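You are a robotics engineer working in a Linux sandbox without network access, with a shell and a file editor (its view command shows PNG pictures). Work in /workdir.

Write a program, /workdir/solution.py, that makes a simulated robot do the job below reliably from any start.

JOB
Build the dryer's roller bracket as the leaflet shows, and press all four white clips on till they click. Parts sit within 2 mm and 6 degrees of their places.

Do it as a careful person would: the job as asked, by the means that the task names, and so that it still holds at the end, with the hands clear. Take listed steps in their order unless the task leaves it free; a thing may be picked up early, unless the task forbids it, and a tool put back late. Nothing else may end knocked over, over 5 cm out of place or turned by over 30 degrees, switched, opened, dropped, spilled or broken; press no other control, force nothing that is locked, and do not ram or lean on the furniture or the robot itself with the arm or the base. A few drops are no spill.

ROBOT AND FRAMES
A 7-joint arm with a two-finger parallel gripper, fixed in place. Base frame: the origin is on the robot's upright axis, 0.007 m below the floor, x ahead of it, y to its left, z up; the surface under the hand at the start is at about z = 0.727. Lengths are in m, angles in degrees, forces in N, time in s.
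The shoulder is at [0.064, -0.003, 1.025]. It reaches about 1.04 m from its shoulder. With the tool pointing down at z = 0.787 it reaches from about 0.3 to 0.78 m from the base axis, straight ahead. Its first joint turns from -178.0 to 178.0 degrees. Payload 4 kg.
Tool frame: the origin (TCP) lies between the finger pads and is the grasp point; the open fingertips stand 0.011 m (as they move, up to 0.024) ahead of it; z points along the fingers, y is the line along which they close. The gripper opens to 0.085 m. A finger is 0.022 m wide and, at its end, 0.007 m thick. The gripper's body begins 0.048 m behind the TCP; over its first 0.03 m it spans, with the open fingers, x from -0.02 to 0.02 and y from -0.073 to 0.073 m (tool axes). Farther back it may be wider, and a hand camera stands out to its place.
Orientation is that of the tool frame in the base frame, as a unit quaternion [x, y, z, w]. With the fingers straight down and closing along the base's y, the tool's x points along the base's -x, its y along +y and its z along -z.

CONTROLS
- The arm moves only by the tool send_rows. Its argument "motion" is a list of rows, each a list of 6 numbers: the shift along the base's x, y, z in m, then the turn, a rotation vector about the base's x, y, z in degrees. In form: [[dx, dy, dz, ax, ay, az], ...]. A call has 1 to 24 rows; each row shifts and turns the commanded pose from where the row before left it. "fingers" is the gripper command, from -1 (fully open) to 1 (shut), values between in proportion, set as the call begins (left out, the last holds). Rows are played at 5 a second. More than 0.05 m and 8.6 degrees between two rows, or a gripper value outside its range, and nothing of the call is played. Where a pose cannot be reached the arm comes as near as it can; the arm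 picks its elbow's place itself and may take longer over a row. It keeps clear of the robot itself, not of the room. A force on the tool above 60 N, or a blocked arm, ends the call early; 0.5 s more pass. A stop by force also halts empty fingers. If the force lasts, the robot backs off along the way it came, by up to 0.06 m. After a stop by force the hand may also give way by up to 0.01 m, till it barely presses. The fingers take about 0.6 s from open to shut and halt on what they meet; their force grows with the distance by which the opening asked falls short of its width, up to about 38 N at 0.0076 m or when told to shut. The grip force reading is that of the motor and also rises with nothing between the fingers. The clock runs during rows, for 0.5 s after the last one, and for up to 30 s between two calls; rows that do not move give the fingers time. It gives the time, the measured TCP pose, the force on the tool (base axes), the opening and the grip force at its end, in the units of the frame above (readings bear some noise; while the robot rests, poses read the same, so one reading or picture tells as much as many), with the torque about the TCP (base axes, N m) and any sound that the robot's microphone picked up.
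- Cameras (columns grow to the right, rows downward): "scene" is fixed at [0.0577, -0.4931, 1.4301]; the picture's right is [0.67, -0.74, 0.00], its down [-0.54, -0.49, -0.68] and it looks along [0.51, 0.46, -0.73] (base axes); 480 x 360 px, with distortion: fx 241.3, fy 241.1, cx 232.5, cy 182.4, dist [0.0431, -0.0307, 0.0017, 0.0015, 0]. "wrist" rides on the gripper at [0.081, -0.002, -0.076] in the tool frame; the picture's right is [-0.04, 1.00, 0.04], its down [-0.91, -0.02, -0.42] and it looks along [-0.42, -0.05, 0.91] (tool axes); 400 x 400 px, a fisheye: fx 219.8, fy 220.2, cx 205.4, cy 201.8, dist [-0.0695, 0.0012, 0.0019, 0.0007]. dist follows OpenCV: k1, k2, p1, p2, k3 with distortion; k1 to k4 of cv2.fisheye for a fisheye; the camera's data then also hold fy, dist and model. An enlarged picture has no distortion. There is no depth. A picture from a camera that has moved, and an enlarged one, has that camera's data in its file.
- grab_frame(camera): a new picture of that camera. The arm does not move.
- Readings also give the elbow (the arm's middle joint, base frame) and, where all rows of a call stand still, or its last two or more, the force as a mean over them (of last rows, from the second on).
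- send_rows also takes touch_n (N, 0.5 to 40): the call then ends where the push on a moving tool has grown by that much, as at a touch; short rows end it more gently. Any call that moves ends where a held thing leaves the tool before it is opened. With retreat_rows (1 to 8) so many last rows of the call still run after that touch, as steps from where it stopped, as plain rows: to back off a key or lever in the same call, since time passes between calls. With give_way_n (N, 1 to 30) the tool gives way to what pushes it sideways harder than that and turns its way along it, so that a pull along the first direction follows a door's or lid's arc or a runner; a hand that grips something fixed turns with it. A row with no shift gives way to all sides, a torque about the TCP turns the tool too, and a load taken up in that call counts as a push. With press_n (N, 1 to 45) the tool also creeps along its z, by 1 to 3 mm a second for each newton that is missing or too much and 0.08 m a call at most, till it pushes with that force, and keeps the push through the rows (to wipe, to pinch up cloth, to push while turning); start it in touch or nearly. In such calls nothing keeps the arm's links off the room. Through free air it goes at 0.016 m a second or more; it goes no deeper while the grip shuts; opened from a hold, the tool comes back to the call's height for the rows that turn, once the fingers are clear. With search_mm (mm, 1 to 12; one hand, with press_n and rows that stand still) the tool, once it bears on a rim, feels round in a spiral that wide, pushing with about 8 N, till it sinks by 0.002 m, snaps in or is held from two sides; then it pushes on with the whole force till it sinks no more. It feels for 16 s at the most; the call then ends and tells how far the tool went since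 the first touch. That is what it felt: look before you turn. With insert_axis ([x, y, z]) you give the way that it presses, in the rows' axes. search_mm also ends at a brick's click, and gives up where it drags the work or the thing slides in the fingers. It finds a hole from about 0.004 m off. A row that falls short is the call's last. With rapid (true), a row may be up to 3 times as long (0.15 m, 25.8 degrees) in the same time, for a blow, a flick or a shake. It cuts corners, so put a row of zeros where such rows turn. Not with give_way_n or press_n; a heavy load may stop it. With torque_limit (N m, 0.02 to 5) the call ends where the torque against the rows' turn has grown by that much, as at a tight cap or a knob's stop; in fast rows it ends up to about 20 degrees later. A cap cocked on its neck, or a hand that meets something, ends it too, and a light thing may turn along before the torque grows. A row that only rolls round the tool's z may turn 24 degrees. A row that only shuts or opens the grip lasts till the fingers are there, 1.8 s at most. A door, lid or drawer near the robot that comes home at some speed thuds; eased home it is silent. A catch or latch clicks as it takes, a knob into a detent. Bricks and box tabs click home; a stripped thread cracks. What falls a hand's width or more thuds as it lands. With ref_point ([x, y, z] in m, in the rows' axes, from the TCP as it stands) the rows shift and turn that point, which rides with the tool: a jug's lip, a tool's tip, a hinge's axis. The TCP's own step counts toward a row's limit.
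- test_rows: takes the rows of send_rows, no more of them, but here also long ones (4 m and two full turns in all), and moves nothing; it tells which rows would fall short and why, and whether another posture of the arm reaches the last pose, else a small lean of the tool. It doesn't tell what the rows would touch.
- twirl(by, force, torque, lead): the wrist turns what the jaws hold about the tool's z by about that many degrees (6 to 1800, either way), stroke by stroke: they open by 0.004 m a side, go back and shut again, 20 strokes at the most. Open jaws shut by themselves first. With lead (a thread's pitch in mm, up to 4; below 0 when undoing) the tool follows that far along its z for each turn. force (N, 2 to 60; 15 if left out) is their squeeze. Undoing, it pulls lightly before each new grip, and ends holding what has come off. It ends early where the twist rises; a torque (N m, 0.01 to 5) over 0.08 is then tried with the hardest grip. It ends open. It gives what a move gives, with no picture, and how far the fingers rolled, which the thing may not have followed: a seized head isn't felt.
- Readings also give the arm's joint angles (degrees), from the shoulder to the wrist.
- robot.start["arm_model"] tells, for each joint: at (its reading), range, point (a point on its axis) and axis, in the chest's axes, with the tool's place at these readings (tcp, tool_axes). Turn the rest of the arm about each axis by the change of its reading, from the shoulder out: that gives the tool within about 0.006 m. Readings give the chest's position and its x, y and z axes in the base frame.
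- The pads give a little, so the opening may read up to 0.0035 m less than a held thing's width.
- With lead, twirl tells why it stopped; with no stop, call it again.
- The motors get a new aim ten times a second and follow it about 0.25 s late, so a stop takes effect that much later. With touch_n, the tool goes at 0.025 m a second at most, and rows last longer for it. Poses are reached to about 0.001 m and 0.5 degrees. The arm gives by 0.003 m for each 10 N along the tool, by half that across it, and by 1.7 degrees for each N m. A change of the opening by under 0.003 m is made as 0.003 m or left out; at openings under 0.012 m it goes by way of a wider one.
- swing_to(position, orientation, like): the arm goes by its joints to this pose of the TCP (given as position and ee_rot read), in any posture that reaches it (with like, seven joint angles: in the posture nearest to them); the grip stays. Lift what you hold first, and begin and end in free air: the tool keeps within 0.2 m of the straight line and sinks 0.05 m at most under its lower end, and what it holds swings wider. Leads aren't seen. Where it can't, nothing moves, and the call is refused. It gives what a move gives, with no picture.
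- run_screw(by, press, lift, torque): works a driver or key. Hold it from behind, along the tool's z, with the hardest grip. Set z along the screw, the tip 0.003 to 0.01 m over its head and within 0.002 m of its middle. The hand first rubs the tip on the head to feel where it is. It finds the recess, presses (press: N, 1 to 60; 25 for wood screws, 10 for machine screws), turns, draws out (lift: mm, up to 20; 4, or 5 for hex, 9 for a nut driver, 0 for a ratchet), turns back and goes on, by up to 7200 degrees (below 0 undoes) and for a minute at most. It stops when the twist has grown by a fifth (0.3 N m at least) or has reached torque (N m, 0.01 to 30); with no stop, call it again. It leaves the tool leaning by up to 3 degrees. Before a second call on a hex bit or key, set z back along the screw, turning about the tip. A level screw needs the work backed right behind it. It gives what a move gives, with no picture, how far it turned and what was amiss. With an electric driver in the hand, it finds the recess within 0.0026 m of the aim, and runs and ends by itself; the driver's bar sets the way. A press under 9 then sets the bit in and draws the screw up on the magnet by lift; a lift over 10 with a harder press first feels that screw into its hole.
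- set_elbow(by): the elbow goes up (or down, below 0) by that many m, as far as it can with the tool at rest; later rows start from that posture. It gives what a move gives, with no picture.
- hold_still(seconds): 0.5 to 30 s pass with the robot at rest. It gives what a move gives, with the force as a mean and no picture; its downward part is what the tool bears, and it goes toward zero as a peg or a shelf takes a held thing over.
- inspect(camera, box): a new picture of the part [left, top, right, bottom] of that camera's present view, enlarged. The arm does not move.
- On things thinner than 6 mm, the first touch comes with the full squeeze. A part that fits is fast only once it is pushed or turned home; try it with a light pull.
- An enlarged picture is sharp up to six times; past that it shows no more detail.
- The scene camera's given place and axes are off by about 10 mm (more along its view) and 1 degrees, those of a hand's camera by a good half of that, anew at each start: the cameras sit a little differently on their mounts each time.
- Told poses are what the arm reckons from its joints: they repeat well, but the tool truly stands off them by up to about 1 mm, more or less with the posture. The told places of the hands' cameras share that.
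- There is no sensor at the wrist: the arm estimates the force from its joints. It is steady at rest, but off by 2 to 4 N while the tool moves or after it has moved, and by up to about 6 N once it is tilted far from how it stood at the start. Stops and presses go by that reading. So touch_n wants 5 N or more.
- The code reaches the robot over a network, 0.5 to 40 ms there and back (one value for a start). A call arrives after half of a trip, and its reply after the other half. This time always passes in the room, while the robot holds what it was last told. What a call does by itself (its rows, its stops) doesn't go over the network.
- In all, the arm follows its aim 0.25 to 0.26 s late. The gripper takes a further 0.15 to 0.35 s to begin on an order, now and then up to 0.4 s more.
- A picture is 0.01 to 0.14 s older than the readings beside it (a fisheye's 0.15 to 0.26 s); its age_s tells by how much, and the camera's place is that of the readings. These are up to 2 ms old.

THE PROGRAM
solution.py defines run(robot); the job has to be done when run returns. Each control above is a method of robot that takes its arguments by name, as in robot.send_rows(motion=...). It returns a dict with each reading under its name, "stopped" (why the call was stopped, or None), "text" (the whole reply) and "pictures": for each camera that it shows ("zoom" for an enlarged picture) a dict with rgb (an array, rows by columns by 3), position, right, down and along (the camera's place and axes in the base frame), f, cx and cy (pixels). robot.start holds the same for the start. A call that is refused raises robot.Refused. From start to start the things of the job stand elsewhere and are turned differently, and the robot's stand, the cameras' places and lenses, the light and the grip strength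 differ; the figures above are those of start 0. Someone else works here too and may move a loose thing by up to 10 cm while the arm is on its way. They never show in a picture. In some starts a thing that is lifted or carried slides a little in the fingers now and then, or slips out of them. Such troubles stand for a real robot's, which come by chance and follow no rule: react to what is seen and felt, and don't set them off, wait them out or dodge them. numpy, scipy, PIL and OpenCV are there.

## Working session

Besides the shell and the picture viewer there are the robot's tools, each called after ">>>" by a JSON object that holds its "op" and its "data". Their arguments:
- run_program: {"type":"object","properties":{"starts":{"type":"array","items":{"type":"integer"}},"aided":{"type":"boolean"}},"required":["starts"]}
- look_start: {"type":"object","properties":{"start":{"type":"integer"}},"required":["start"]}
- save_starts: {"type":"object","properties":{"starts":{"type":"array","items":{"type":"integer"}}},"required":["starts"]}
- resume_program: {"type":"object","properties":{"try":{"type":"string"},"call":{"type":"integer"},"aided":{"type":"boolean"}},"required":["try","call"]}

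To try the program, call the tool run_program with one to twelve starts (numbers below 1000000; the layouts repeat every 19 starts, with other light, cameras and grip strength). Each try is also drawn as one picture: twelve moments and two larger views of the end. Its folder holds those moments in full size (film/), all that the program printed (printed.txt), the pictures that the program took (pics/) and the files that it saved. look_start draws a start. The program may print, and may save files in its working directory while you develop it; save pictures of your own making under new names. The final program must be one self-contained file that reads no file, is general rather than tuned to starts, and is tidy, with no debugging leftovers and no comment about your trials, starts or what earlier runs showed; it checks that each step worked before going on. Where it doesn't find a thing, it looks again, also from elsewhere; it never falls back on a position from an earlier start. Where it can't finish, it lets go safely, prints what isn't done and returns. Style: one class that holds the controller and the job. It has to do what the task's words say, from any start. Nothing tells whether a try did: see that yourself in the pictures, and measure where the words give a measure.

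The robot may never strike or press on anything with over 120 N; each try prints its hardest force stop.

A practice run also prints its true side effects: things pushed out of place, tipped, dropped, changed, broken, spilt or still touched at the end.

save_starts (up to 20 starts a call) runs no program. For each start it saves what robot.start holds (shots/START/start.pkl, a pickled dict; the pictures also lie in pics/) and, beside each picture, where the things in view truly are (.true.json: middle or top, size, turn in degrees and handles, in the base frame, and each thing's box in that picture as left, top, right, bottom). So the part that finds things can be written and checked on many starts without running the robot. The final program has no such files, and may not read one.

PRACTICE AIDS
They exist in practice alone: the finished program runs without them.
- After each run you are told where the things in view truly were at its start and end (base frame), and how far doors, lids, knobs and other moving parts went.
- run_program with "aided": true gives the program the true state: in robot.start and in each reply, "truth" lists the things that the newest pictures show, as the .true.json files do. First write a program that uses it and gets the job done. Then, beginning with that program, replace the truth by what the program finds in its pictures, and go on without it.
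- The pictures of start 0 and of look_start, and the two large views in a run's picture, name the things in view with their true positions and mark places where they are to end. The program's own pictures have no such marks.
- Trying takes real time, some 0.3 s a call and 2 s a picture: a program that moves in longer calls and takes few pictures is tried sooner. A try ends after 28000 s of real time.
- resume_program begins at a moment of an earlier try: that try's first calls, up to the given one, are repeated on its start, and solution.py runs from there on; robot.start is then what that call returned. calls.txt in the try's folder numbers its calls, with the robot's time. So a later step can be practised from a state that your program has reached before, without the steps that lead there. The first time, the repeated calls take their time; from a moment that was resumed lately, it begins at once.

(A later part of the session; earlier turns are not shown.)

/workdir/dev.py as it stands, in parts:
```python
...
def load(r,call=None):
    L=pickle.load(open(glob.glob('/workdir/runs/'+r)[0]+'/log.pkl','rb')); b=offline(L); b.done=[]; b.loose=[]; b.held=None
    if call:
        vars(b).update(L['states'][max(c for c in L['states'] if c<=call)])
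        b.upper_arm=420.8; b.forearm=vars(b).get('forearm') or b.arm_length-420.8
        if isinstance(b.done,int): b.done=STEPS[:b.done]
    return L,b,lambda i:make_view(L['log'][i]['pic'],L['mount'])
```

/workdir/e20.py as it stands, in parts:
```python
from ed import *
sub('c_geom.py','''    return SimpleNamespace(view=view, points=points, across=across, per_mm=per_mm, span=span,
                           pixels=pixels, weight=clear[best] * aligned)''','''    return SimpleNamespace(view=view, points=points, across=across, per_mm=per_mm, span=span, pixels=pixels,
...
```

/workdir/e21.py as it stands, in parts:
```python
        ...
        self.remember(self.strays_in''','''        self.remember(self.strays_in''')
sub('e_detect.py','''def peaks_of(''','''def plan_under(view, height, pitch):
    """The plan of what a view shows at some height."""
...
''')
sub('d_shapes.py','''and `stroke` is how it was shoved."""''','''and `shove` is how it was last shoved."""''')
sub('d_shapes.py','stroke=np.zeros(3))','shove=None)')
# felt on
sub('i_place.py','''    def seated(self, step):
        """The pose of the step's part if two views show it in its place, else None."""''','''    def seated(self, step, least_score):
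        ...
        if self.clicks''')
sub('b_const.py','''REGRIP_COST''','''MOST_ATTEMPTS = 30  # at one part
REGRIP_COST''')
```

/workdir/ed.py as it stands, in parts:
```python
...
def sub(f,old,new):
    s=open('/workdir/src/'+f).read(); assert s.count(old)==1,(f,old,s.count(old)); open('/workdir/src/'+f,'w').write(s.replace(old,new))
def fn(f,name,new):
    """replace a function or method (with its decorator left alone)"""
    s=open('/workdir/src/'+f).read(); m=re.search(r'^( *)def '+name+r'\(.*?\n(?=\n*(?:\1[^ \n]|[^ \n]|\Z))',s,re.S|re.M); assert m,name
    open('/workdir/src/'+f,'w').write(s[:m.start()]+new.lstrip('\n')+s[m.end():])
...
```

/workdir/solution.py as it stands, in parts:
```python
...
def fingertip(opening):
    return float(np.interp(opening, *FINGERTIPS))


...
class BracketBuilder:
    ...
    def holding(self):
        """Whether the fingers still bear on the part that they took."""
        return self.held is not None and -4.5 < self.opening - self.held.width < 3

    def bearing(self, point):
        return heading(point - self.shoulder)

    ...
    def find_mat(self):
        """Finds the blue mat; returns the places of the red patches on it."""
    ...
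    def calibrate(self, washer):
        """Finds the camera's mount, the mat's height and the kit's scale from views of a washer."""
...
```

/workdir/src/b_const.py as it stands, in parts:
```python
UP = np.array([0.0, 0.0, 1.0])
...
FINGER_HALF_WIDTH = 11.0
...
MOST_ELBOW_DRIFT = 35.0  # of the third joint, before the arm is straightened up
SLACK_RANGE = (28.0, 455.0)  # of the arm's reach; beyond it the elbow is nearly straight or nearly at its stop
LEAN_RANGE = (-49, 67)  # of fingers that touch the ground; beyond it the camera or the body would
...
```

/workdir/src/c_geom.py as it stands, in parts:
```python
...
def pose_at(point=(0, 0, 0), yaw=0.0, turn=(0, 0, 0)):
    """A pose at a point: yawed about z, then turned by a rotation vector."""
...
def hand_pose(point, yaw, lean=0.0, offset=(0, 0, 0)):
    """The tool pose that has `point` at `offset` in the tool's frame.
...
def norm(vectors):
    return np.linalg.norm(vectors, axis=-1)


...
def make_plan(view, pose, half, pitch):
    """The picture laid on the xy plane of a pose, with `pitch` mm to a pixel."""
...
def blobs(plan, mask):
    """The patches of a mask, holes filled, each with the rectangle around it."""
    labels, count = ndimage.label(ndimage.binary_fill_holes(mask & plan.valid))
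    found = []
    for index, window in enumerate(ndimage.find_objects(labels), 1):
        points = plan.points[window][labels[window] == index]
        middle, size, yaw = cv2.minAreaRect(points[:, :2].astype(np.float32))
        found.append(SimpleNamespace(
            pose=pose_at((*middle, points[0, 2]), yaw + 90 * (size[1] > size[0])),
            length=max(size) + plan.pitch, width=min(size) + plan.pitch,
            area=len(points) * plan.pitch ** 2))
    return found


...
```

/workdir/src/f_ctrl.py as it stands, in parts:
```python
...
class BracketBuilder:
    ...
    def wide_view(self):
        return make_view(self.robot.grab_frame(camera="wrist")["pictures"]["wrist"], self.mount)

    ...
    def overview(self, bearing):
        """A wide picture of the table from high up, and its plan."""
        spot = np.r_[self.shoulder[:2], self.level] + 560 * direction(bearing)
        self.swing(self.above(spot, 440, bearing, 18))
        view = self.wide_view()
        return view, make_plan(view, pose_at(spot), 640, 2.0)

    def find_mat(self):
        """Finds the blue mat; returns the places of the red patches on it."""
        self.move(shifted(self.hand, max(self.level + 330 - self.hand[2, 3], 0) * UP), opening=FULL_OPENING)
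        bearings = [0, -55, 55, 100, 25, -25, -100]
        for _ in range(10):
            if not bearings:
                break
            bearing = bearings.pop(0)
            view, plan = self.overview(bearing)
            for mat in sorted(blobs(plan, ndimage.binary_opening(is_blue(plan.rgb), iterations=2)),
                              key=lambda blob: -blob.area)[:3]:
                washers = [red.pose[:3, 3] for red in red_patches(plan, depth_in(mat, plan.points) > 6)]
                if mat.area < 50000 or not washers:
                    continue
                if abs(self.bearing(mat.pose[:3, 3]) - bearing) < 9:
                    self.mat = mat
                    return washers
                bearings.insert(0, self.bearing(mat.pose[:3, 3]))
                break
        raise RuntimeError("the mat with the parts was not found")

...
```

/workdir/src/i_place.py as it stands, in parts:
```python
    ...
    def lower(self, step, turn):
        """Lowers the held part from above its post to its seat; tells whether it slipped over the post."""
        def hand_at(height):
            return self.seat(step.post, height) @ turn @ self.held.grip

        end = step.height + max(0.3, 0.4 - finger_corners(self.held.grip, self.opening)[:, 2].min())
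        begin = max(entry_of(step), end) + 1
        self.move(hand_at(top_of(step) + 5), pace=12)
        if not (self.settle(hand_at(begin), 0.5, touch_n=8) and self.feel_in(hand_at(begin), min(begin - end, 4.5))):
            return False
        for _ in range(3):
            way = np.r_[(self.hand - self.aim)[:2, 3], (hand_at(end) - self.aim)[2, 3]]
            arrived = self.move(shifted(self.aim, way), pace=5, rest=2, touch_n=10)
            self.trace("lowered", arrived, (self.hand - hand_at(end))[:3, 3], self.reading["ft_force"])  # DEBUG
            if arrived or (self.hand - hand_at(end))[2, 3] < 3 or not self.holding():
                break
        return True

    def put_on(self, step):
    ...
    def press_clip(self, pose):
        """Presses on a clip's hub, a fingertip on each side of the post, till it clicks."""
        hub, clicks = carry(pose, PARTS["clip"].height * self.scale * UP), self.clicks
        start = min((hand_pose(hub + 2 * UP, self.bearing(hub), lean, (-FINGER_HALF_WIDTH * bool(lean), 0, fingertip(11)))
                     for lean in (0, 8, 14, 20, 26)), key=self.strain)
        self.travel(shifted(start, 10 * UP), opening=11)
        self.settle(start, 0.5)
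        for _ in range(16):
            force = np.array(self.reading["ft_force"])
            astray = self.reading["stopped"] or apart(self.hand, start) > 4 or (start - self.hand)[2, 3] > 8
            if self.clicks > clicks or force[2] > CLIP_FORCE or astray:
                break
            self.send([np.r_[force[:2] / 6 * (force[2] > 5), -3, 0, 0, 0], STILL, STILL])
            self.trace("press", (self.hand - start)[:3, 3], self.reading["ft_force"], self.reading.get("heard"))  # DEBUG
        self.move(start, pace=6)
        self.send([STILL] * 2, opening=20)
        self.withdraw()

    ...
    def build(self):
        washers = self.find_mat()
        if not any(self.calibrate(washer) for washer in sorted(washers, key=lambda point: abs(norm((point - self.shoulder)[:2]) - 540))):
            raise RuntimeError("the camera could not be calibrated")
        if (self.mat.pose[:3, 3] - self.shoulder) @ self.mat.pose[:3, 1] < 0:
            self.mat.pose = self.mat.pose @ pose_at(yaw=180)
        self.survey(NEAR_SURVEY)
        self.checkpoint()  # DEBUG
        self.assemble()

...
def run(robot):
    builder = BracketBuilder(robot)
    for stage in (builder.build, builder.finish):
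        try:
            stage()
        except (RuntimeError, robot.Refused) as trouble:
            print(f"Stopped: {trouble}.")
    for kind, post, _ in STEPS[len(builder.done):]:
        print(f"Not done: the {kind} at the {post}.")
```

View /workdir/v/m.png

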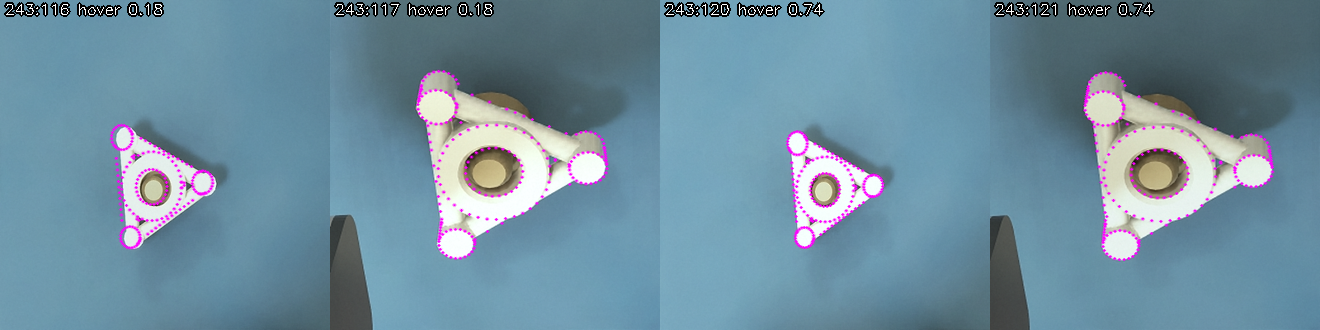

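```bash
cd /workdir && cp -r src src_042 && cat > e22.py <<'E'
from ed import *
sub('i_place.py','''            if arrived or (self.hand - hand_at(end))[2, 3] < 3 or not self.holding():
                break
        return True
''','''            if arrived or (self.hand - hand_at(end))[2, 3] < 3 or not self.holding():
                break
        return (self.hand - hand_at(max(end + 2.8, begin - 6)))[2, 3] < 0
''')
sub('i_place.py','''        start = min((hand_pose(hub + 2 * UP, self.bearing(hub), lean, (-FINGER_HALF_WIDTH * bool(lean), 0, fingertip(11)))
                     for lean in (0, 8, 14, 20, 26)), key=self.strain)
''','''        starts = [hand_pose(hub + 2 * UP, self.bearing(hub), lean, (-FINGER_HALF_WIDTH * bool(lean), 0, fingertip(11)))
                  for lean in (0, 8, 14, 20, 26)]
        start = min(starts, key=self.strain)
''')
sub('i_place.py','''        washers = self.find_mat()
        if not any(self.calibrate(washer) for washer in sorted(washers, key=lambda point: abs(norm((point - self.shoulder)[:2]) - 540))):
''','''        washers = sorted(self.find_mat(), key=lambda point: abs(norm((point - self.shoulder)[:2]) - EASY_REACH))
        if not any(self.calibrate(washer) for washer in washers):
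''')
sub('b_const.py','''SLACK_RANGE =''','''EASY_REACH = 540.0  # from the shoulder, where the hand can turn and lean every way
SLACK_RANGE =''')
sub('c_geom.py','labels, count = ndimage.label(ndimage.binary_fill_holes(mask & plan.valid))','labels, _ = ndimage.label(ndimage.binary_fill_holes(mask & plan.valid))')
fn('c_geom.py','wrap','''
def wrap(angle):
    return (angle + 180) % 360 - 180
''')
E
grep -n "wrap(" src/*.py | cut -c1-150; python3 e22.py; python3 build.py final; awk 'length>120{print FILENAME": "FNR": "length}' solution.py
cat > lint.py <<'E'
import ast,re,builtins
s=open('solution.py').read(); t=ast.parse(s)
names=[n.id for n in ast.walk(t) if isinstance(n,ast.Name) and isinstance(n.ctx,ast.Load)]+[n.attr for n in ast.walk(t) if isinstance(n,ast.Attribute) and isinstance(n.ctx,ast.Load)]
for n in ast.walk(t):
    if isinstance(n,ast.FunctionDef):
        if n.name not in names: print('unused fn',n.name)
        loads={x.id for x in ast.walk(n) if isinstance(x,ast.Name) and isinstance(x.ctx,ast.Load)}
        for x in {x.id for x in ast.walk(n) if isinstance(x,ast.Name) and isinstance(x.ctx,ast.Store)}|{a.arg for a in n.args.args}:
            if x not in loads and x!='_': print('unused var',n.name,x)
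    if isinstance(n,ast.keyword) and n.arg and n.arg not in names: print('kw',n.arg,end='; ')
for n in t.body:
    if isinstance(n,ast.Assign):
        for x in ast.walk(n.targets[0]):
            if isinstance(x,ast.Name) and x.id not in names: print('unused const',x.id)
    if isinstance(n,(ast.Import,ast.ImportFrom)):
        for a in n.names:
            if (a.asname or a.name) not in names: print('unused import',a.name)
defined={x.id for x in ast.walk(t) if isinstance(x,ast.Name) and isinstance(x.ctx,ast.Store)}|{x.arg for x in ast.walk(t) if isinstance(x,ast.arg)}|{x.name for x in ast.walk(t) if isinstance(x,(ast.FunctionDef,ast.ClassDef))}|{a.asname or a.name for a in ast.walk(t) if isinstance(a,ast.alias)}|set(dir(builtins))
print('\nundefined',{n.id for n in ast.walk(t) if isinstance(n,ast.Name)}-defined)
own={x.name for x in ast.walk(t) if isinstance(x,ast.FunctionDef)}|{x.attr for x in ast.walk(t) if isinstance(x,ast.Attribute) and isinstance(x.ctx,ast.Store)}
print('undefined self.',{x.attr for x in ast.walk(t) if isinstance(x,ast.Attribute) and isinstance(x.value,ast.Name) and x.value.id=='self'}-own)
L=s.split('\n')
for i,l in enumerate(L):
    if l.startswith('# -----') and (L[i-1] or L[i-2] or not L[i-3]): print('blank lines at',i+1,l[-20:])
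E
python3 lint.py; grep -n -i -E "trace|mark\(|checkpoint|debug" solution.py
```

```text
src/c_geom.py:52:def wrap(angle, period=360.0):
src/f_ctrl.py:102:            ends.append(bearing + wrap(heading(pose[:3, 1]) + 90 - bearing))
src/g_find.py:173:                   key=lambda hand: self.strain(hand) + abs(wrap(heading(hand[:3, 0]) - yaw)) / 10)
1733 lines
unused fn __init__
unused var find_mat view
kw roller; kw pulley; kw bushing; kw borderMode; kw bushing; kw roller; kw pulley; kw initial; kw endpoint; kw roller; kw pulley; kw box; kw initial; kw touch_n; kw initial; kw touch_n; kw touch_n; kw borderType; kw order; kw position; kw orientation; kw initial; kw touch_n; kw touch_n; kw iterations; kw touch_n; kw touch_n; kw iterations; kw x_scale; kw loss; kw f_scale; kw iterations; kw iterations; 
undefined {'trouble'}
undefined self. set()
blank lines at 94 ----------- geometry
blank lines at 468 ------------ the kit
blank lines at 614 ----- finding things
blank lines at 750 ------------ the job
```

```bash
cd /workdir && cat > e23.py <<'E'
from ed import *
sub('f_ctrl.py','''        """A wide picture of the table from high up, and its plan."""''','''        """The plan of the table in a wide picture from high up."""''')
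sub('f_ctrl.py','''        view = self.wide_view()
        return view, make_plan(view, pose_at(spot), 640, 2.0)''','''        return make_plan(self.wide_view(), pose_at(spot), 640, 2.0)''')
sub('f_ctrl.py','view, plan = self.overview(bearing)','plan = self.overview(bearing)')
sub('i_place.py','except (RuntimeError, robot.Refused) as trouble','except (RuntimeError, ValueError, robot.Refused) as trouble')
for f in ('c_geom.py','d_shapes.py','e_detect.py','f_ctrl.py'):
    s=open('src/'+f).read(); open('src/'+f,'w').write('\n'+s)
E
python3 e23.py; python3 build.py final; python3 lint.py | grep -v "^kw"; ls runs | head -30 | tr '\n' ' '; ls runs/001_start0/pics runs/002_start1/pics 2>/dev/null | grep png | head -30 | tr '\n' ' '; ls v | grep -i -E "leaf|lf" ; head -c 1500 x_collect.py
```

```text
1736 lines
unused fn __init__
undefined {'trouble'}
undefined self. set()
002_start0 004_start0 005_start0 006_start0 007_start0 008_start1 009_start11 009_start12 009_start13 009_start17 009_start2 009_start3 009_start4 009_start5 009_start6 009_start7 009_start8 009_start9 010_start0 011_start0 012_start0 013_start0 014_start0 014_start13 014_start5 014_start8 015_start1 015_start10 015_start11 015_start13 def run(robot):
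    b = BracketBuilder(Spy(robot))
    try:
        w = b.find_mat(); b.trace(b.mat.pose[:3, 3], b.mat.length, b.mat.width, len(w))
        w.sort(key=lambda p: norm(p - b.mat.pose[:3, 3]))
        ok = b.calibrate(w[0])
        t = [x for x in robot.start['truth'] if 'bracket' in x['name']][0]
        print(ok, 'scale', round(b.scale * 330, 1), t['size'][0], 'level', round(b.level, 1), t['foot_top_z'][0])
        b.travel(b.raised(b.hand))
        m = b.mat.pose
        if (m[:3, 3] - b.shoulder) @ m[:3, 1] < 0: m = m @ pose_at(yaw=180)
        b.mat.pose = m; yaw = heading(m[:3, 1])
        for y, xs in ((-170, (-400, -200, 0, 200, 380)), (30, (300, 100, -100, -300))):
            for x in xs:
                p = carry(m, (x, y, 0)); b.travel(b.above(p, 330, yaw, 10)); b.close_view(p, 140)
        b.overview(b.bearing(m[:3, 3]))
        p = carry(m, (330, 250, 130)); b.travel(b.above(carry(m, (320, -20, 0)), 380, yaw, 45)); b.close_view(p, 215)
        for t in robot.start['truth']:
            if t['tilt'] or t['name'].split()[-1] in ('pulley', 'bushing'):
                p = np.array(t['centre']) * 1000; y = b.bearing(p)
                b.travel(b.above(p, 190, y, 15)); b.close_view(p, 45); LOG[-1]['thing'] = t
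                b.travel(hand_pose(p, y + 20, 18 if norm(p[:2]-(60,0)) > 700 else 0, (0, 0, 65))); b.close_view(p, 36); LOG[-1]['thing'] = t
    finally: dump(mount=b.mount, mat=b.mat, scale=b.scale, truth=robot.start['truth'])
```

```bash
cd /workdir && cat > t12.py <<'E'
import pickle,glob,numpy as np,cv2
ims=[]
for r in sorted(glob.glob('runs/009_*'))[:12]:
    L=pickle.load(open(r+'/log.pkl','rb'))['log']
    i=max(k for k,e in enumerate(L) if e['tag']=='overview')+1
    im=cv2.resize(np.asarray(L[i]['pic']['rgb'],np.uint8),(500,500),interpolation=cv2.INTER_AREA)[60:440]
    im=np.ascontiguousarray(im); cv2.putText(im,r[9:],(3,14),0,.5,(255,0,0),1); ims.append(im)
while len(ims)%4: ims.append(ims[0]*0)
cv2.imwrite('v/leaflets_recheck.png',np.vstack([np.hstack(ims[k:k+4]) for k in range(0,len(ims),4)])[...,::-1])
E
python3 t12.py
```

```text
(no output)
```

View /workdir/v/leaflets_recheck.png

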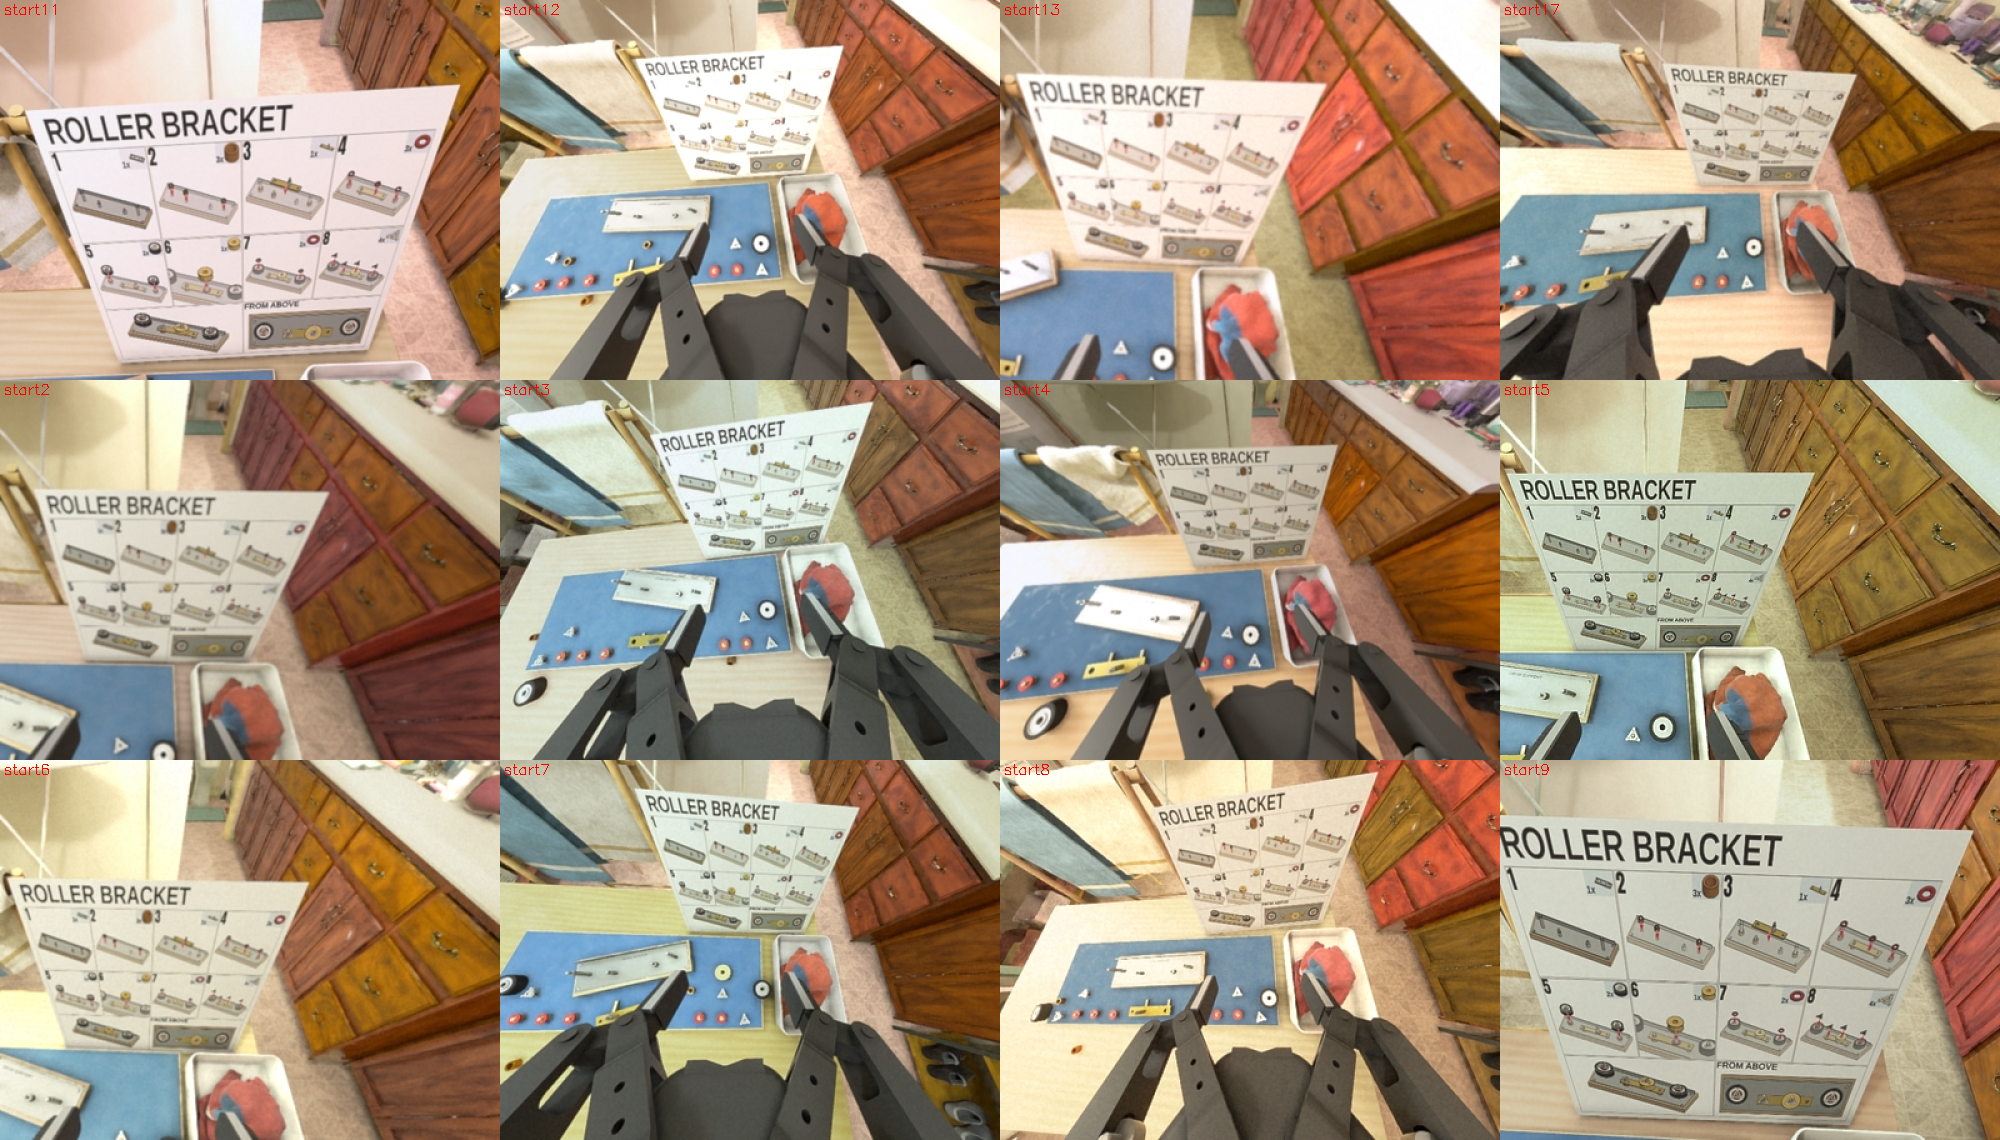

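>>> {"op": "run_program", "data": {"starts": [401,402,403,404,405,406,407,408,409,410,411,412]}}

```text
start 401: the program ran to its end; ended at 860 s after 536 calls; force stops 0; side effects: none; picture: runs/043_start401/film.png
truly, at the start (base frame, m): dryer roller bracket middle [0.66, 0.132, 0.759], turned -107.0 degrees; bronze bushing middle [0.444, 0.285, 0.72], turned -172.0 degrees; red fiber washer middle [0.529, 0.321, 0.736], turned -95.0 degrees; black drum roller middle [0.438, 0.503, 0.725], turned 29.0 degrees; red fiber washer middle [0.528, 0.384, 0.736], turned 114.0 degrees; bronze bushing middle [0.419, 0.144, 0.72], turned -104.0 degrees; red fiber washer middle [0.537, -0.074, 0.736], turned -85.0 degrees; black drum roller middle [0.587, -0.221, 0.736], turned 106.0 degrees; red fiber washer middle [0.537, -0.135, 0.736], turned 105.0 degrees; bronze bushing middle [0.513, 0.241, 0.731], turned -104.0 degrees; idler arm middle [0.543, 0.121, 0.75], turned 85.0 degrees; red fiber washer middle [0.531, 0.257, 0.736], turned 68.0 degrees; yellow idler pulley middle [0.452, -0.012, 0.724], turned 166.0 degrees; white retaining clip middle [0.593, 0.382, 0.736], turned -87.0 degrees; white retaining clip middle [0.603, -0.13, 0.736], turned -62.0 degrees; white retaining clip middle [0.523, 0.447, 0.736], turned -67.0 degrees
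truly, at the end (base frame, m): dryer roller bracket middle [0.661, 0.132, 0.759], turned -107.0 degrees; red fiber washer middle [0.627, 0.023, 0.781], turned -128.0 degrees; black drum roller middle [0.694, 0.242, 0.769], turned -3.0 degrees; red fiber washer middle [0.694, 0.242, 0.781], turned 100.0 degrees; black drum roller middle [0.627, 0.023, 0.769], turned 164.0 degrees; idler arm middle [0.648, 0.133, 0.774], turned -107.0 degrees; yellow idler pulley middle [0.643, 0.117, 0.772], turned 179.0 degrees; white retaining clip middle [0.647, 0.116, 0.785], turned -107.0 degrees; white retaining clip middle [0.626, 0.026, 0.786], turned 13.0 degrees; white retaining clip middle [0.667, 0.182, 0.764], turned -107.0 degrees; white retaining clip middle [0.693, 0.246, 0.786], turned 14.0 degrees; dryer parts board middle [0.642, 0.126, 0.727], turned -89.0 degrees

start 402: the program ran to its end; ended at 893 s after 544 calls; force stops 0; side effects: none; picture: runs/043_start402/film.png
truly, at the start (base frame, m): dryer roller bracket middle [0.676, 0.222, 0.765], turned -96.0 degrees; bronze bushing middle [0.386, 0.39, 0.724], turned -74.0 degrees; red fiber washer middle [0.478, 0.432, 0.741], turned -99.0 degrees; black drum roller middle [0.384, 0.565, 0.729], turned 4.0 degrees; red fiber washer middle [0.473, 0.497, 0.741], turned -76.0 degrees; bronze bushing middle [0.479, -0.006, 0.73], turned -75.0 degrees; red fiber washer middle [0.521, 0.013, 0.741], turned 71.0 degrees; black drum roller middle [0.617, -0.109, 0.741], turned -36.0 degrees; red fiber washer middle [0.527, -0.05, 0.741], turned 66.0 degrees; bronze bushing middle [0.516, 0.646, 0.724], turned 46.0 degrees; idler arm middle [0.525, 0.228, 0.756], turned -84.0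 degrees; red fiber washer middle [0.486, 0.361, 0.741], turned -61.0 degrees; yellow idler pulley middle [0.437, 0.254, 0.728], turned 16.0 degrees; white retaining clip middle [0.542, 0.5, 0.741], turned -95.0 degrees; white retaining clip middle [0.597, -0.04, 0.741], turned -77.0 degrees; white retaining clip middle [0.463, 0.562, 0.741], turned -80.0 degrees
truly, at the end (base frame, m): dryer roller bracket middle [0.677, 0.222, 0.765], turned -96.0 degrees; black drum roller middle [0.69, 0.344, 0.777], turned -27.0 degrees; red fiber washer middle [0.664, 0.101, 0.789], turned -112.0 degrees; red fiber washer middle [0.689, 0.343, 0.789], turned 100.0 degrees; black drum roller middle [0.663, 0.101, 0.777], turned -12.0 degrees; idler arm middle [0.664, 0.22, 0.781], turned -96.0 degrees; yellow idler pulley middle [0.661, 0.203, 0.78], turned 25.0 degrees; white retaining clip middle [0.665, 0.203, 0.794], turned -96.0 degrees; white retaining clip middle [0.693, 0.343, 0.794], turned -96.0 degrees; white retaining clip middle [0.674, 0.275, 0.771], turned -96.0 degrees; white retaining clip middle [0.667, 0.1, 0.794], turned -96.0 degrees; dryer parts board middle [0.615, 0.235, 0.732], turned -84.0 degrees

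start 403: the program ran to its end; ended at 862 s after 530 calls; force stops 0; side effects: none; picture: runs/043_start403/film.png
truly, at the start (base frame, m): dryer roller bracket middle [0.69, 0.02, 0.76], turned -106.0 degrees; bronze bushing middle [0.37, 0.253, 0.72], turned 36.0 degrees; red fiber washer middle [0.555, 0.245, 0.737], turned 104.0 degrees; black drum roller middle [0.484, 0.181, 0.725], turned 41.0 degrees; red fiber washer middle [0.557, 0.308, 0.737], turned -104.0 degrees; bronze bushing middle [0.484, 0.032, 0.72], turned 13.0 degrees; red fiber washer middle [0.541, -0.166, 0.737], turned -62.0 degrees; black drum roller middle [0.593, -0.293, 0.737], turned -129.0 degrees; red fiber washer middle [0.539, -0.231, 0.737], turned 85.0 degrees; bronze bushing middle [0.433, 0.364, 0.72], turned 23.0 degrees; idler arm middle [0.561, 0.051, 0.752], turned -90.0 degrees; red fiber washer middle [0.553, 0.176, 0.737], turned -94.0 degrees; yellow idler pulley middle [0.462, -0.159, 0.724], turned 79.0 degrees; white retaining clip middle [0.623, 0.304, 0.737], turned -74.0 degrees; white retaining clip middle [0.607, -0.23, 0.737], turned -105.0 degrees; white retaining clip middle [0.555, 0.374, 0.737], turned -104.0 degrees
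truly, at the end (base frame, m): dryer roller bracket middle [0.691, 0.02, 0.76], turned -106.0 degrees; red fiber washer middle [0.658, -0.095, 0.783], turned 59.0 degrees; black drum roller middle [0.723, 0.136, 0.771], turned 40.0 degrees; red fiber washer middle [0.724, 0.135, 0.783], turned -115.0 degrees; black drum roller middle [0.658, -0.094, 0.771], turned -115.0 degrees; idler arm middle [0.678, 0.02, 0.776], turned -106.0 degrees; yellow idler pulley middle [0.673, 0.004, 0.774], turned 93.0 degrees; white retaining clip middle [0.677, 0.003, 0.788], turned -107.0 degrees; white retaining clip middle [0.727, 0.134, 0.789], turned -106.0 degrees; white retaining clip middle [0.697, 0.071, 0.766], turned -106.0 degrees; white retaining clip middle [0.662, -0.096, 0.789], turned -106.0 degrees; dryer parts board middle [0.661, 0.035, 0.728], turned -92.0 degrees

start 404: the program ran to its end; ended at 996 s after 609 calls; force stops 0; side effects: none; picture: runs/043_start404/film.png
truly, at the start (base frame, m): dryer roller bracket middle [0.765, 0.102, 0.771], turned -102.0 degrees; bronze bushing middle [0.668, 0.31, 0.742], turned -163.0 degrees; red fiber washer middle [0.616, 0.337, 0.748], turned 85.0 degrees; black drum roller middle [0.565, 0.521, 0.741], turned 166.0 degrees; red fiber washer middle [0.619, 0.402, 0.748], turned 95.0 degrees; bronze bushing middle [0.547, -0.032, 0.736], turned 32.0 degrees; red fiber washer middle [0.59, -0.08, 0.748], turned 100.0 degrees; black drum roller middle [0.661, -0.208, 0.747], turned -102.0 degrees; red fiber washer middle [0.584, -0.145, 0.748], turned -89.0 degrees; bronze bushing middle [0.66, 0.26, 0.742], turned 24.0 degrees; idler arm middle [0.614, 0.119, 0.762], turned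 88.0 degrees; red fiber washer middle [0.61, 0.268, 0.748], turned 107.0 degrees; yellow idler pulley middle [0.524, 0.137, 0.735], turned -27.0 degrees; white retaining clip middle [0.652, -0.146, 0.747], turned -98.0 degrees; white retaining clip middle [0.621, 0.467, 0.747], turned -127.0 degrees; white retaining clip middle [0.576, -0.208, 0.747], turned -73.0 degrees
truly, at the end (base frame, m): dryer roller bracket middle [0.766, 0.102, 0.771], turned -102.0 degrees; red fiber washer middle [0.742, -0.017, 0.795], turned 58.0 degrees; black drum roller middle [0.741, -0.017, 0.783], turned 110.0 degrees; red fiber washer middle [0.791, 0.221, 0.795], turned 132.0 degrees; black drum roller middle [0.79, 0.221, 0.783], turned -65.0 degrees; idler arm middle [0.754, 0.101, 0.787], turned -102.0 degrees; yellow idler pulley middle [0.751, 0.085, 0.786], turned -41.0 degrees; white retaining clip middle [0.754, 0.084, 0.799], turned -101.0 degrees; white retaining clip middle [0.794, 0.22, 0.8], turned -100.0 degrees; white retaining clip middle [0.739, -0.02, 0.8], turned 139.0 degrees; white retaining clip middle [0.768, 0.154, 0.777], turned -102.0 degrees; dryer parts board middle [0.717, 0.122, 0.739], turned -94.0 degrees; leaflet middle [0.94, -0.214, 0.857], turned -94.0 degrees

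start 405: the program ran to its end; ended at 852 s after 534 calls; force stops 0; side effects: none; picture: runs/043_start405/film.png
truly, at the start (base frame, m): dryer roller bracket middle [0.721, 0.011, 0.759], turned -104.0 degrees; bronze bushing middle [0.454, 0.225, 0.718], turned -8.0 degrees; red fiber washer middle [0.544, 0.234, 0.736], turned 72.0 degrees; black drum roller middle [0.617, 0.384, 0.735], turned -101.0 degrees; red fiber washer middle [0.541, 0.298, 0.736], turned 89.0 degrees; bronze bushing middle [0.474, 0.011, 0.718], turned 4.0 degrees; red fiber washer middle [0.565, -0.186, 0.736], turned 100.0 degrees; black drum roller middle [0.617, -0.34, 0.735], turned -98.0 degrees; red fiber washer middle [0.568, -0.249, 0.736], turned -79.0 degrees; bronze bushing middle [0.623, 0.158, 0.73], turned 176.0 degrees; idler arm middle [0.568, 0.038, 0.75], turned 96.0 degrees; red fiber washer middle [0.548, 0.163, 0.736], turned -79.0 degrees; yellow idler pulley middle [0.533, -0.083, 0.734], turned -30.0 degrees; white retaining clip middle [0.61, 0.298, 0.735], turned -69.0 degrees; white retaining clip middle [0.635, -0.243, 0.735], turned -84.0 degrees; white retaining clip middle [0.535, 0.364, 0.735], turned -87.0 degrees
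truly, at the end (base frame, m): dryer roller bracket middle [0.722, 0.011, 0.759], turned -104.0 degrees; black drum roller middle [0.75, 0.129, 0.771], turned -115.0 degrees; red fiber washer middle [0.75, 0.129, 0.783], turned 131.0 degrees; black drum roller middle [0.693, -0.107, 0.771], turned -51.0 degrees; red fiber washer middle [0.693, -0.106, 0.783], turned -61.0 degrees; idler arm middle [0.709, 0.011, 0.775], turned -104.0 degrees; yellow idler pulley middle [0.704, -0.005, 0.774], turned -13.0 degrees; white retaining clip middle [0.708, -0.006, 0.787], turned -103.0 degrees; white retaining clip middle [0.754, 0.128, 0.788], turned -103.0 degrees; white retaining clip middle [0.726, 0.063, 0.765], turned -104.0 degrees; white retaining clip middle [0.697, -0.108, 0.788], turned -104.0 degrees; dryer parts board middle [0.669, 0.029, 0.726], turned -87.0 degrees; leaflet middle [0.93, -0.279, 0.845], turned -87.0 degrees; white guest towel middle [1.094, 0.112, 0.841], its own corners [[1.077, 0.163, 0.706], [1.112, -0.026, 0.799], [1.112, 0.025, 0.739], [1.094, 0.242, 0.751]], 17% lying open

start 406: the program ran to its end; ended at 847 s after 533 calls; force stops 0; side effects: none; picture: runs/043_start406/film.png
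truly, at the start (base frame, m): dryer roller bracket middle [0.756, 0.134, 0.771], turned -74.0 degrees; bronze bushing middle [0.503, 0.36, 0.732], turned 156.0 degrees; red fiber washer middle [0.607, 0.326, 0.749], turned 77.0 degrees; black drum roller middle [0.686, 0.447, 0.748], turned 174.0 degrees; red fiber washer middle [0.605, 0.389, 0.749], turned 107.0 degrees; bronze bushing middle [0.694, -0.035, 0.744], turned -160.0 degrees; red fiber washer middle [0.624, -0.072, 0.749], turned -85.0 degrees; black drum roller middle [0.708, -0.245, 0.748], turned -93.0 degrees; red fiber washer middle [0.625, -0.133, 0.749], turned -86.0 degrees; idler arm middle [0.626, 0.128, 0.763], turned 110.0 degrees; red fiber washer middle [0.61, 0.259, 0.749], turned 75.0 degrees; yellow idler pulley middle [0.751, -0.123, 0.747], turned -159.0 degrees; white retaining clip middle [0.67, 0.387, 0.748], turned -88.0 degrees; white retaining clip middle [0.692, -0.128, 0.748], turned -86.0 degrees; white retaining clip middle [0.598, 0.451, 0.748], turned -73.0 degrees; white retaining clip middle [0.626, -0.197, 0.748], turned -80.0 degrees
truly, at the end (base frame, m): dryer roller bracket middle [0.757, 0.134, 0.771], turned -74.0 degrees; red fiber washer middle [0.724, 0.245, 0.794], turned 63.0 degrees; black drum roller middle [0.725, 0.245, 0.782], turned 160.0 degrees; red fiber washer middle [0.789, 0.023, 0.794], turned -70.0 degrees; black drum roller middle [0.789, 0.023, 0.782], turned -2.0 degrees; idler arm middle [0.746, 0.128, 0.786], turned -74.0 degrees; yellow idler pulley middle [0.751, 0.112, 0.785], turned -127.0 degrees; white retaining clip middle [0.792, 0.024, 0.798], turned -73.0 degrees; white retaining clip middle [0.728, 0.246, 0.798],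 turned -73.0 degrees; white retaining clip middle [0.754, 0.113, 0.798], turned -73.0 degrees; white retaining clip middle [0.735, 0.179, 0.776], turned -74.0 degrees; dryer parts board middle [0.725, 0.131, 0.74], turned -88.0 degrees

start 407: the program ran to its end; ended at 948 s after 579 calls; force stops 0; side effects: none; picture: runs/043_start407/film.png
truly, at the start (base frame, m): dryer roller bracket middle [0.711, 0.038, 0.769], turned -88.0 degrees; bronze bushing middle [0.474, 0.272, 0.73], turned 106.0 degrees; red fiber washer middle [0.576, 0.229, 0.746], turned 94.0 degrees; black drum roller middle [0.579, 0.429, 0.741], turned 85.0 degrees; red fiber washer middle [0.574, 0.291, 0.746], turned 86.0 degrees; bronze bushing middle [0.46, 0.019, 0.73], turned -33.0 degrees; red fiber washer middle [0.576, -0.166, 0.746], turned -89.0 degrees; black drum roller middle [0.622, -0.318, 0.746], turned -27.0 degrees; red fiber washer middle [0.577, -0.227, 0.746], turned -117.0 degrees; bronze bushing middle [0.613, 0.374, 0.741], turned -45.0 degrees; idler arm middle [0.585, 0.045, 0.76], turned 92.0 degrees; red fiber washer middle [0.575, 0.164, 0.746], turned -101.0 degrees; yellow idler pulley middle [0.518, -0.047, 0.734], turned 106.0 degrees; white retaining clip middle [0.639, 0.288, 0.746], turned -103.0 degrees; white retaining clip middle [0.64, -0.225, 0.746], turned -86.0 degrees; white retaining clip middle [0.571, 0.356, 0.746], turned -64.0 degrees
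truly, at the end (base frame, m): dryer roller bracket middle [0.712, 0.038, 0.769], turned -88.0 degrees; red fiber washer middle [0.708, 0.153, 0.791], turned 80.0 degrees; black drum roller middle [0.715, -0.077, 0.78], turned 12.0 degrees; black drum roller middle [0.708, 0.153, 0.78], turned 65.0 degrees; idler arm middle [0.701, 0.034, 0.784], turned -88.0 degrees; red fiber washer middle [0.715, -0.077, 0.791], turned -128.0 degrees; yellow idler pulley middle [0.702, 0.018, 0.782], turned 126.0 degrees; white retaining clip middle [0.705, 0.019, 0.795], turned -88.0 degrees; white retaining clip middle [0.719, -0.077, 0.796], turned -88.0 degrees; white retaining clip middle [0.702, 0.087, 0.774], turned -88.0 degrees; white retaining clip middle [0.711, 0.153, 0.796], turned -88.0 degrees; dryer parts board middle [0.684, 0.031, 0.738], turned -90.0 degrees

start 408: the program ran to its end; ended at 858 s after 545 calls; force stops 0; side effects: none; picture: runs/043_start408/film.png
truly, at the start (base frame, m): dryer roller bracket middle [0.472, -0.516, 0.764], turned -123.0 degrees; bronze bushing middle [0.519, -0.152, 0.726], turned -141.0 degrees; red fiber washer middle [0.528, -0.275, 0.742], turned 32.0 degrees; black drum roller middle [0.582, -0.086, 0.731], turned 151.0 degrees; red fiber washer middle [0.572, -0.234, 0.742], turned -115.0 degrees; bronze bushing middle [0.248, -0.362, 0.726], turned 131.0 degrees; red fiber washer middle [0.244, -0.545, 0.742], turned -168.0 degrees; black drum roller middle [0.185, -0.668, 0.742], turned -69.0 degrees; red fiber washer middle [0.199, -0.586, 0.742], turned -133.0 degrees; bronze bushing middle [0.699, -0.136, 0.726], turned 29.0 degrees; idler arm middle [0.403, -0.425, 0.756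], turned -137.0 degrees; red fiber washer middle [0.481, -0.32, 0.742], turned 62.0 degrees; yellow idler pulley middle [0.3, -0.478, 0.741], turned -169.0 degrees; white retaining clip middle [0.613, -0.282, 0.742], turned -144.0 degrees; white retaining clip middle [0.247, -0.628, 0.742], turned -118.0 degrees; white retaining clip middle [0.615, -0.188, 0.742], turned -128.0 degrees
truly, at the end (base frame, m): dryer roller bracket middle [0.472, -0.517, 0.764], turned -123.0 degrees; red fiber washer middle [0.534, -0.422, 0.786], turned 14.0 degrees; black drum roller middle [0.534, -0.422, 0.775], turned 118.0 degrees; red fiber washer middle [0.411, -0.612, 0.786], turned -147.0 degrees; black drum roller middle [0.411, -0.612, 0.775], turned -42.0 degrees; idler arm middle [0.461, -0.512, 0.779], turned -123.0 degrees; yellow idler pulley middle [0.452, -0.525, 0.778], turned -156.0 degrees; white retaining clip middle [0.413, -0.614, 0.791], turned -122.0 degrees; white retaining clip middle [0.537, -0.424, 0.791], turned -123.0 degrees; white retaining clip middle [0.456, -0.527, 0.791], turned -122.0 degrees; white retaining clip middle [0.492, -0.472, 0.77], turned -123.0 degrees; dryer parts board middle [0.46, -0.488, 0.734], turned -137.0 degrees

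start 409: the program ran to its end; ended at 850 s after 531 calls; force stops 0; side effects: none; picture: runs/043_start409/film.png
truly, at the start (base frame, m): dryer roller bracket middle [0.709, 0.06, 0.771], turned -98.0 degrees; bronze bushing middle [0.485, 0.183, 0.731], turned 146.0 degrees; red fiber washer middle [0.557, 0.233, 0.748], turned 61.0 degrees; black drum roller middle [0.611, 0.392, 0.748], turned -169.0 degrees; red fiber washer middle [0.557, 0.296, 0.748], turned 72.0 degrees; bronze bushing middle [0.576, -0.096, 0.743], turned 146.0 degrees; red fiber washer middle [0.566, -0.171, 0.748], turned 93.0 degrees; black drum roller middle [0.487, -0.251, 0.736], turned 152.0 degrees; red fiber washer middle [0.566, -0.235, 0.748], turned -97.0 degrees; bronze bushing middle [0.628, 0.161, 0.743], turned -77.0 degrees; idler arm middle [0.569, 0.008, 0.762], turned 88.0 degrees; yellow idler pulley middle [0.473, -0.094, 0.735], turned -61.0 degrees; white retaining clip middle [0.623, 0.293, 0.748], turned -114.0 degrees; white retaining clip middle [0.632, -0.23, 0.748], turned -73.0 degrees; white retaining clip middle [0.552, 0.359, 0.748], turned -111.0 degrees; white retaining clip middle [0.564, -0.299, 0.748], turned -89.0 degrees
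truly, at the end (base frame, m): dryer roller bracket middle [0.71, 0.061, 0.771], turned -98.0 degrees; black drum roller middle [0.726, 0.177, 0.782], turned 168.0 degrees; red fiber washer middle [0.726, 0.177, 0.794], turned 66.0 degrees; red fiber washer middle [0.694, -0.056, 0.794], turned 99.0 degrees; black drum roller middle [0.693, -0.056, 0.782], turned 175.0 degrees; idler arm middle [0.697, 0.06, 0.786], turned -98.0 degrees; yellow idler pulley middle [0.695, 0.043, 0.785], turned -39.0 degrees; white retaining clip middle [0.698, 0.043, 0.798], turned -99.0 degrees; white retaining clip middle [0.724, 0.18, 0.799], turned 23.0 degrees; white retaining clip middle [0.709, 0.111, 0.776], turned -98.0 degrees; white retaining clip middle [0.697, -0.056, 0.799], turned -98.0 degrees; dryer parts board middle [0.672, 0.033, 0.739], turned -89.0 degrees; white guest towel middle [1.099, 0.126, 0.892], its own corners [[1.085, 0.236, 0.777], [1.092, 0.018, 0.776], [1.115, 0.017, 0.803], [1.106, 0.235, 0.803]], 11% lying open

start 410: the program ran to its end; ended at 869 s after 541 calls; force stops 0; side effects: none; picture: runs/043_start410/film.png
truly, at the start (base frame, m): dryer roller bracket middle [0.699, 0.091, 0.767], turned 111.0 degrees; bronze bushing middle [0.571, 0.341, 0.739], turned -140.0 degrees; red fiber washer middle [0.517, 0.32, 0.744], turned 98.0 degrees; black drum roller middle [0.519, 0.531, 0.738], turned 66.0 degrees; red fiber washer middle [0.511, 0.383, 0.744], turned 110.0 degrees; bronze bushing middle [0.409, 0.125, 0.728], turned -56.0 degrees; red fiber washer middle [0.563, -0.086, 0.744], turned 96.0 degrees; black drum roller middle [0.506, -0.199, 0.732], turned -113.0 degrees; red fiber washer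 middle [0.57, -0.148, 0.744], turned 95.0 degrees; bronze bushing middle [0.555, 0.282, 0.739], turned -122.0 degrees; idler arm middle [0.564, 0.121, 0.759], turned -84.0 degrees; red fiber washer middle [0.526, 0.251, 0.744], turned -74.0 degrees; yellow idler pulley middle [0.469, 0.041, 0.731], turned 88.0 degrees; white retaining clip middle [0.577, 0.385, 0.744], turned -92.0 degrees; white retaining clip middle [0.636, -0.138, 0.744], turned -83.0 degrees; white retaining clip middle [0.501, 0.445, 0.744], turned -73.0 degrees
truly, at the end (base frame, m): dryer roller bracket middle [0.7, 0.091, 0.767], turned 111.0 degrees; black drum roller middle [0.656, 0.201, 0.778], turned 12.0 degrees; red fiber washer middle [0.656, 0.201, 0.79], turned 86.0 degrees; black drum roller middle [0.742, -0.019, 0.778], turned -106.0 degrees; idler arm middle [0.709, 0.098, 0.783], turned 112.0 degrees; red fiber washer middle [0.742, -0.019, 0.79], turned -114.0 degrees; yellow idler pulley middle [0.703, 0.114, 0.781], turned 95.0 degrees; white retaining clip middle [0.731, 0.046, 0.773], turned -129.0 degrees; white retaining clip middle [0.745, -0.021, 0.795], turned -128.0 degrees; white retaining clip middle [0.706, 0.112, 0.795], turned -128.0 degrees; white retaining clip middle [0.658, 0.205, 0.795], turned -15.0 degrees; dryer parts board middle [0.651, 0.129, 0.735], turned -84.0 degrees; white guest towel middle [1.071, 0.239, 0.853], its own corners [[1.033, 0.277, 0.717], [1.106, 0.097, 0.807], [1.096, 0.159, 0.749], [1.06, 0.374, 0.768]], 15% lying open
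The clip on the second shaft has clicked, but was not seen square on its seat.

start 411: the program ran to its end; ended at 2594 s after 1237 calls; force stops 0; side effects: none; picture: runs/043_start411/film.png
truly, at the start (base frame, m): dryer roller bracket middle [0.741, -0.016, 0.771], turned -99.0 degrees; bronze bushing middle [0.651, 0.237, 0.743], turned -131.0 degrees; red fiber washer middle [0.599, 0.23, 0.748], turned -98.0 degrees; black drum roller middle [0.592, 0.421, 0.746], turned 2.0 degrees; red fiber washer middle [0.604, 0.291, 0.748], turned 85.0 degrees; bronze bushing middle [0.654, 0.015, 0.743], turned 72.0 degrees; red fiber washer middle [0.552, -0.175, 0.748], turned -92.0 degrees; black drum roller middle [0.596, -0.314, 0.747], turned 28.0 degrees; red fiber washer middle [0.544, -0.236, 0.748], turned -102.0 degrees; bronze bushing middle [0.543, 0.176, 0.731], turned 17.0 degrees; idler arm middle [0.581, 0.026, 0.762], turned 91.0 degrees; red fiber washer middle [0.592, 0.162, 0.748], turned 91.0 degrees; yellow idler pulley middle [0.517, 0.039, 0.735], turned 154.0 degrees; white retaining clip middle [0.671, 0.28, 0.747], turned -122.0 degrees; white retaining clip middle [0.61, -0.242, 0.747], turned -95.0 degrees; white retaining clip middle [0.609, 0.359, 0.747], turned -67.0 degrees
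truly, at the end (base frame, m): dryer roller bracket middle [0.743, -0.016, 0.771], turned -99.0 degrees; black drum roller middle [0.724, -0.133, 0.782], turned -84.0 degrees; red fiber washer middle [0.724, -0.133, 0.794], turned -84.0 degrees; black drum roller middle [0.762, 0.1, 0.782], turned 64.0 degrees; red fiber washer middle [0.763, 0.101, 0.794], turned -67.0 degrees; idler arm middle [0.732, -0.017, 0.786], turned -99.0 degrees; yellow idler pulley middle [0.729, -0.033, 0.785], turned 145.0 degrees; white retaining clip middle [0.743, 0.035, 0.776], turned -99.0 degrees; white retaining clip middle [0.733, -0.034, 0.798], turned -99.0 degrees; white retaining clip middle [0.728, -0.134, 0.799], turned -101.0 degrees; white retaining clip middle [0.766, 0.1, 0.799], turned -96.0 degrees; dryer parts board middle [0.686, 0.014, 0.739], turned -97.0 degrees; leaflet middle [0.916, -0.33, 0.858], turned -97.0 degrees; white guest towel middle [1.121, 0.054, 0.87], its own corners [[1.124, 0.169, 0.756], [1.095, -0.047, 0.75], [1.118, -0.061, 0.784], [1.147, 0.154, 0.779]], 11% lying open

start 412: the program ran to its end; ended at 880 s after 541 calls; force stops 0; side effects: none; picture: runs/043_start412/film.png
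truly, at the start (base frame, m): dryer roller bracket middle [0.758, 0.189, 0.773], turned 114.0 degrees; bronze bushing middle [0.487, 0.381, 0.734], turned -148.0 degrees; red fiber washer middle [0.549, 0.302, 0.75], turned -72.0 degrees; black drum roller middle [0.473, 0.233, 0.739], turned 157.0 degrees; red fiber washer middle [0.544, 0.363, 0.75], turned 77.0 degrees; bronze bushing middle [0.541, 0.107, 0.745], turned 59.0 degrees; red fiber washer middle [0.579, -0.094, 0.75], turned -90.0 degrees; black drum roller middle [0.638, -0.237, 0.75], turned -26.0 degrees; red fiber washer middle [0.584, -0.155, 0.75], turned 114.0 degrees; bronze bushing middle [0.566, 0.515, 0.734], turned -30.0 degrees; idler arm middle [0.588, 0.134, 0.764], turned 86.0 degrees; red fiber washer middle [0.553, 0.235, 0.75], turned 92.0 degrees; yellow idler pulley middle [0.497, -0.055, 0.738], turned 94.0 degrees; white retaining clip middle [0.608, 0.367, 0.75], turned -79.0 degrees; white retaining clip middle [0.649, -0.147, 0.75], turned -86.0 degrees; white retaining clip middle [0.535, 0.426, 0.75], turned -92.0 degrees
truly, at the end (base frame, m): dryer roller bracket middle [0.759, 0.189, 0.773], turned 114.0 degrees; red fiber washer middle [0.806, 0.084, 0.795], turned -95.0 degrees; black drum roller middle [0.806, 0.084, 0.783], turned 136.0 degrees; red fiber washer middle [0.712, 0.294, 0.795], turned -51.0 degrees; black drum roller middle [0.711, 0.294, 0.783], turned 58.0 degrees; idler arm middle [0.768, 0.196, 0.788], turned 114.0 degrees; yellow idler pulley middle [0.761, 0.21, 0.786], turned 118.0 degrees; white retaining clip middle [0.714, 0.292, 0.8], turned -126.0 degrees; white retaining clip middle [0.809, 0.082, 0.8], turned -125.0 degrees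; white retaining clip middle [0.764, 0.209, 0.799], turned -125.0 degrees; white retaining clip middle [0.79, 0.152, 0.778], turned -7.0 degrees; dryer parts board middle [0.673, 0.113, 0.741], turned -86.0 degrees; white guest towel middle [1.09, 0.212, 0.855], its own corners [[1.058, 0.263, 0.728], [1.102, 0.081, 0.824], [1.116, 0.121, 0.748], [1.092, 0.339, 0.757]], 16% lying open
```

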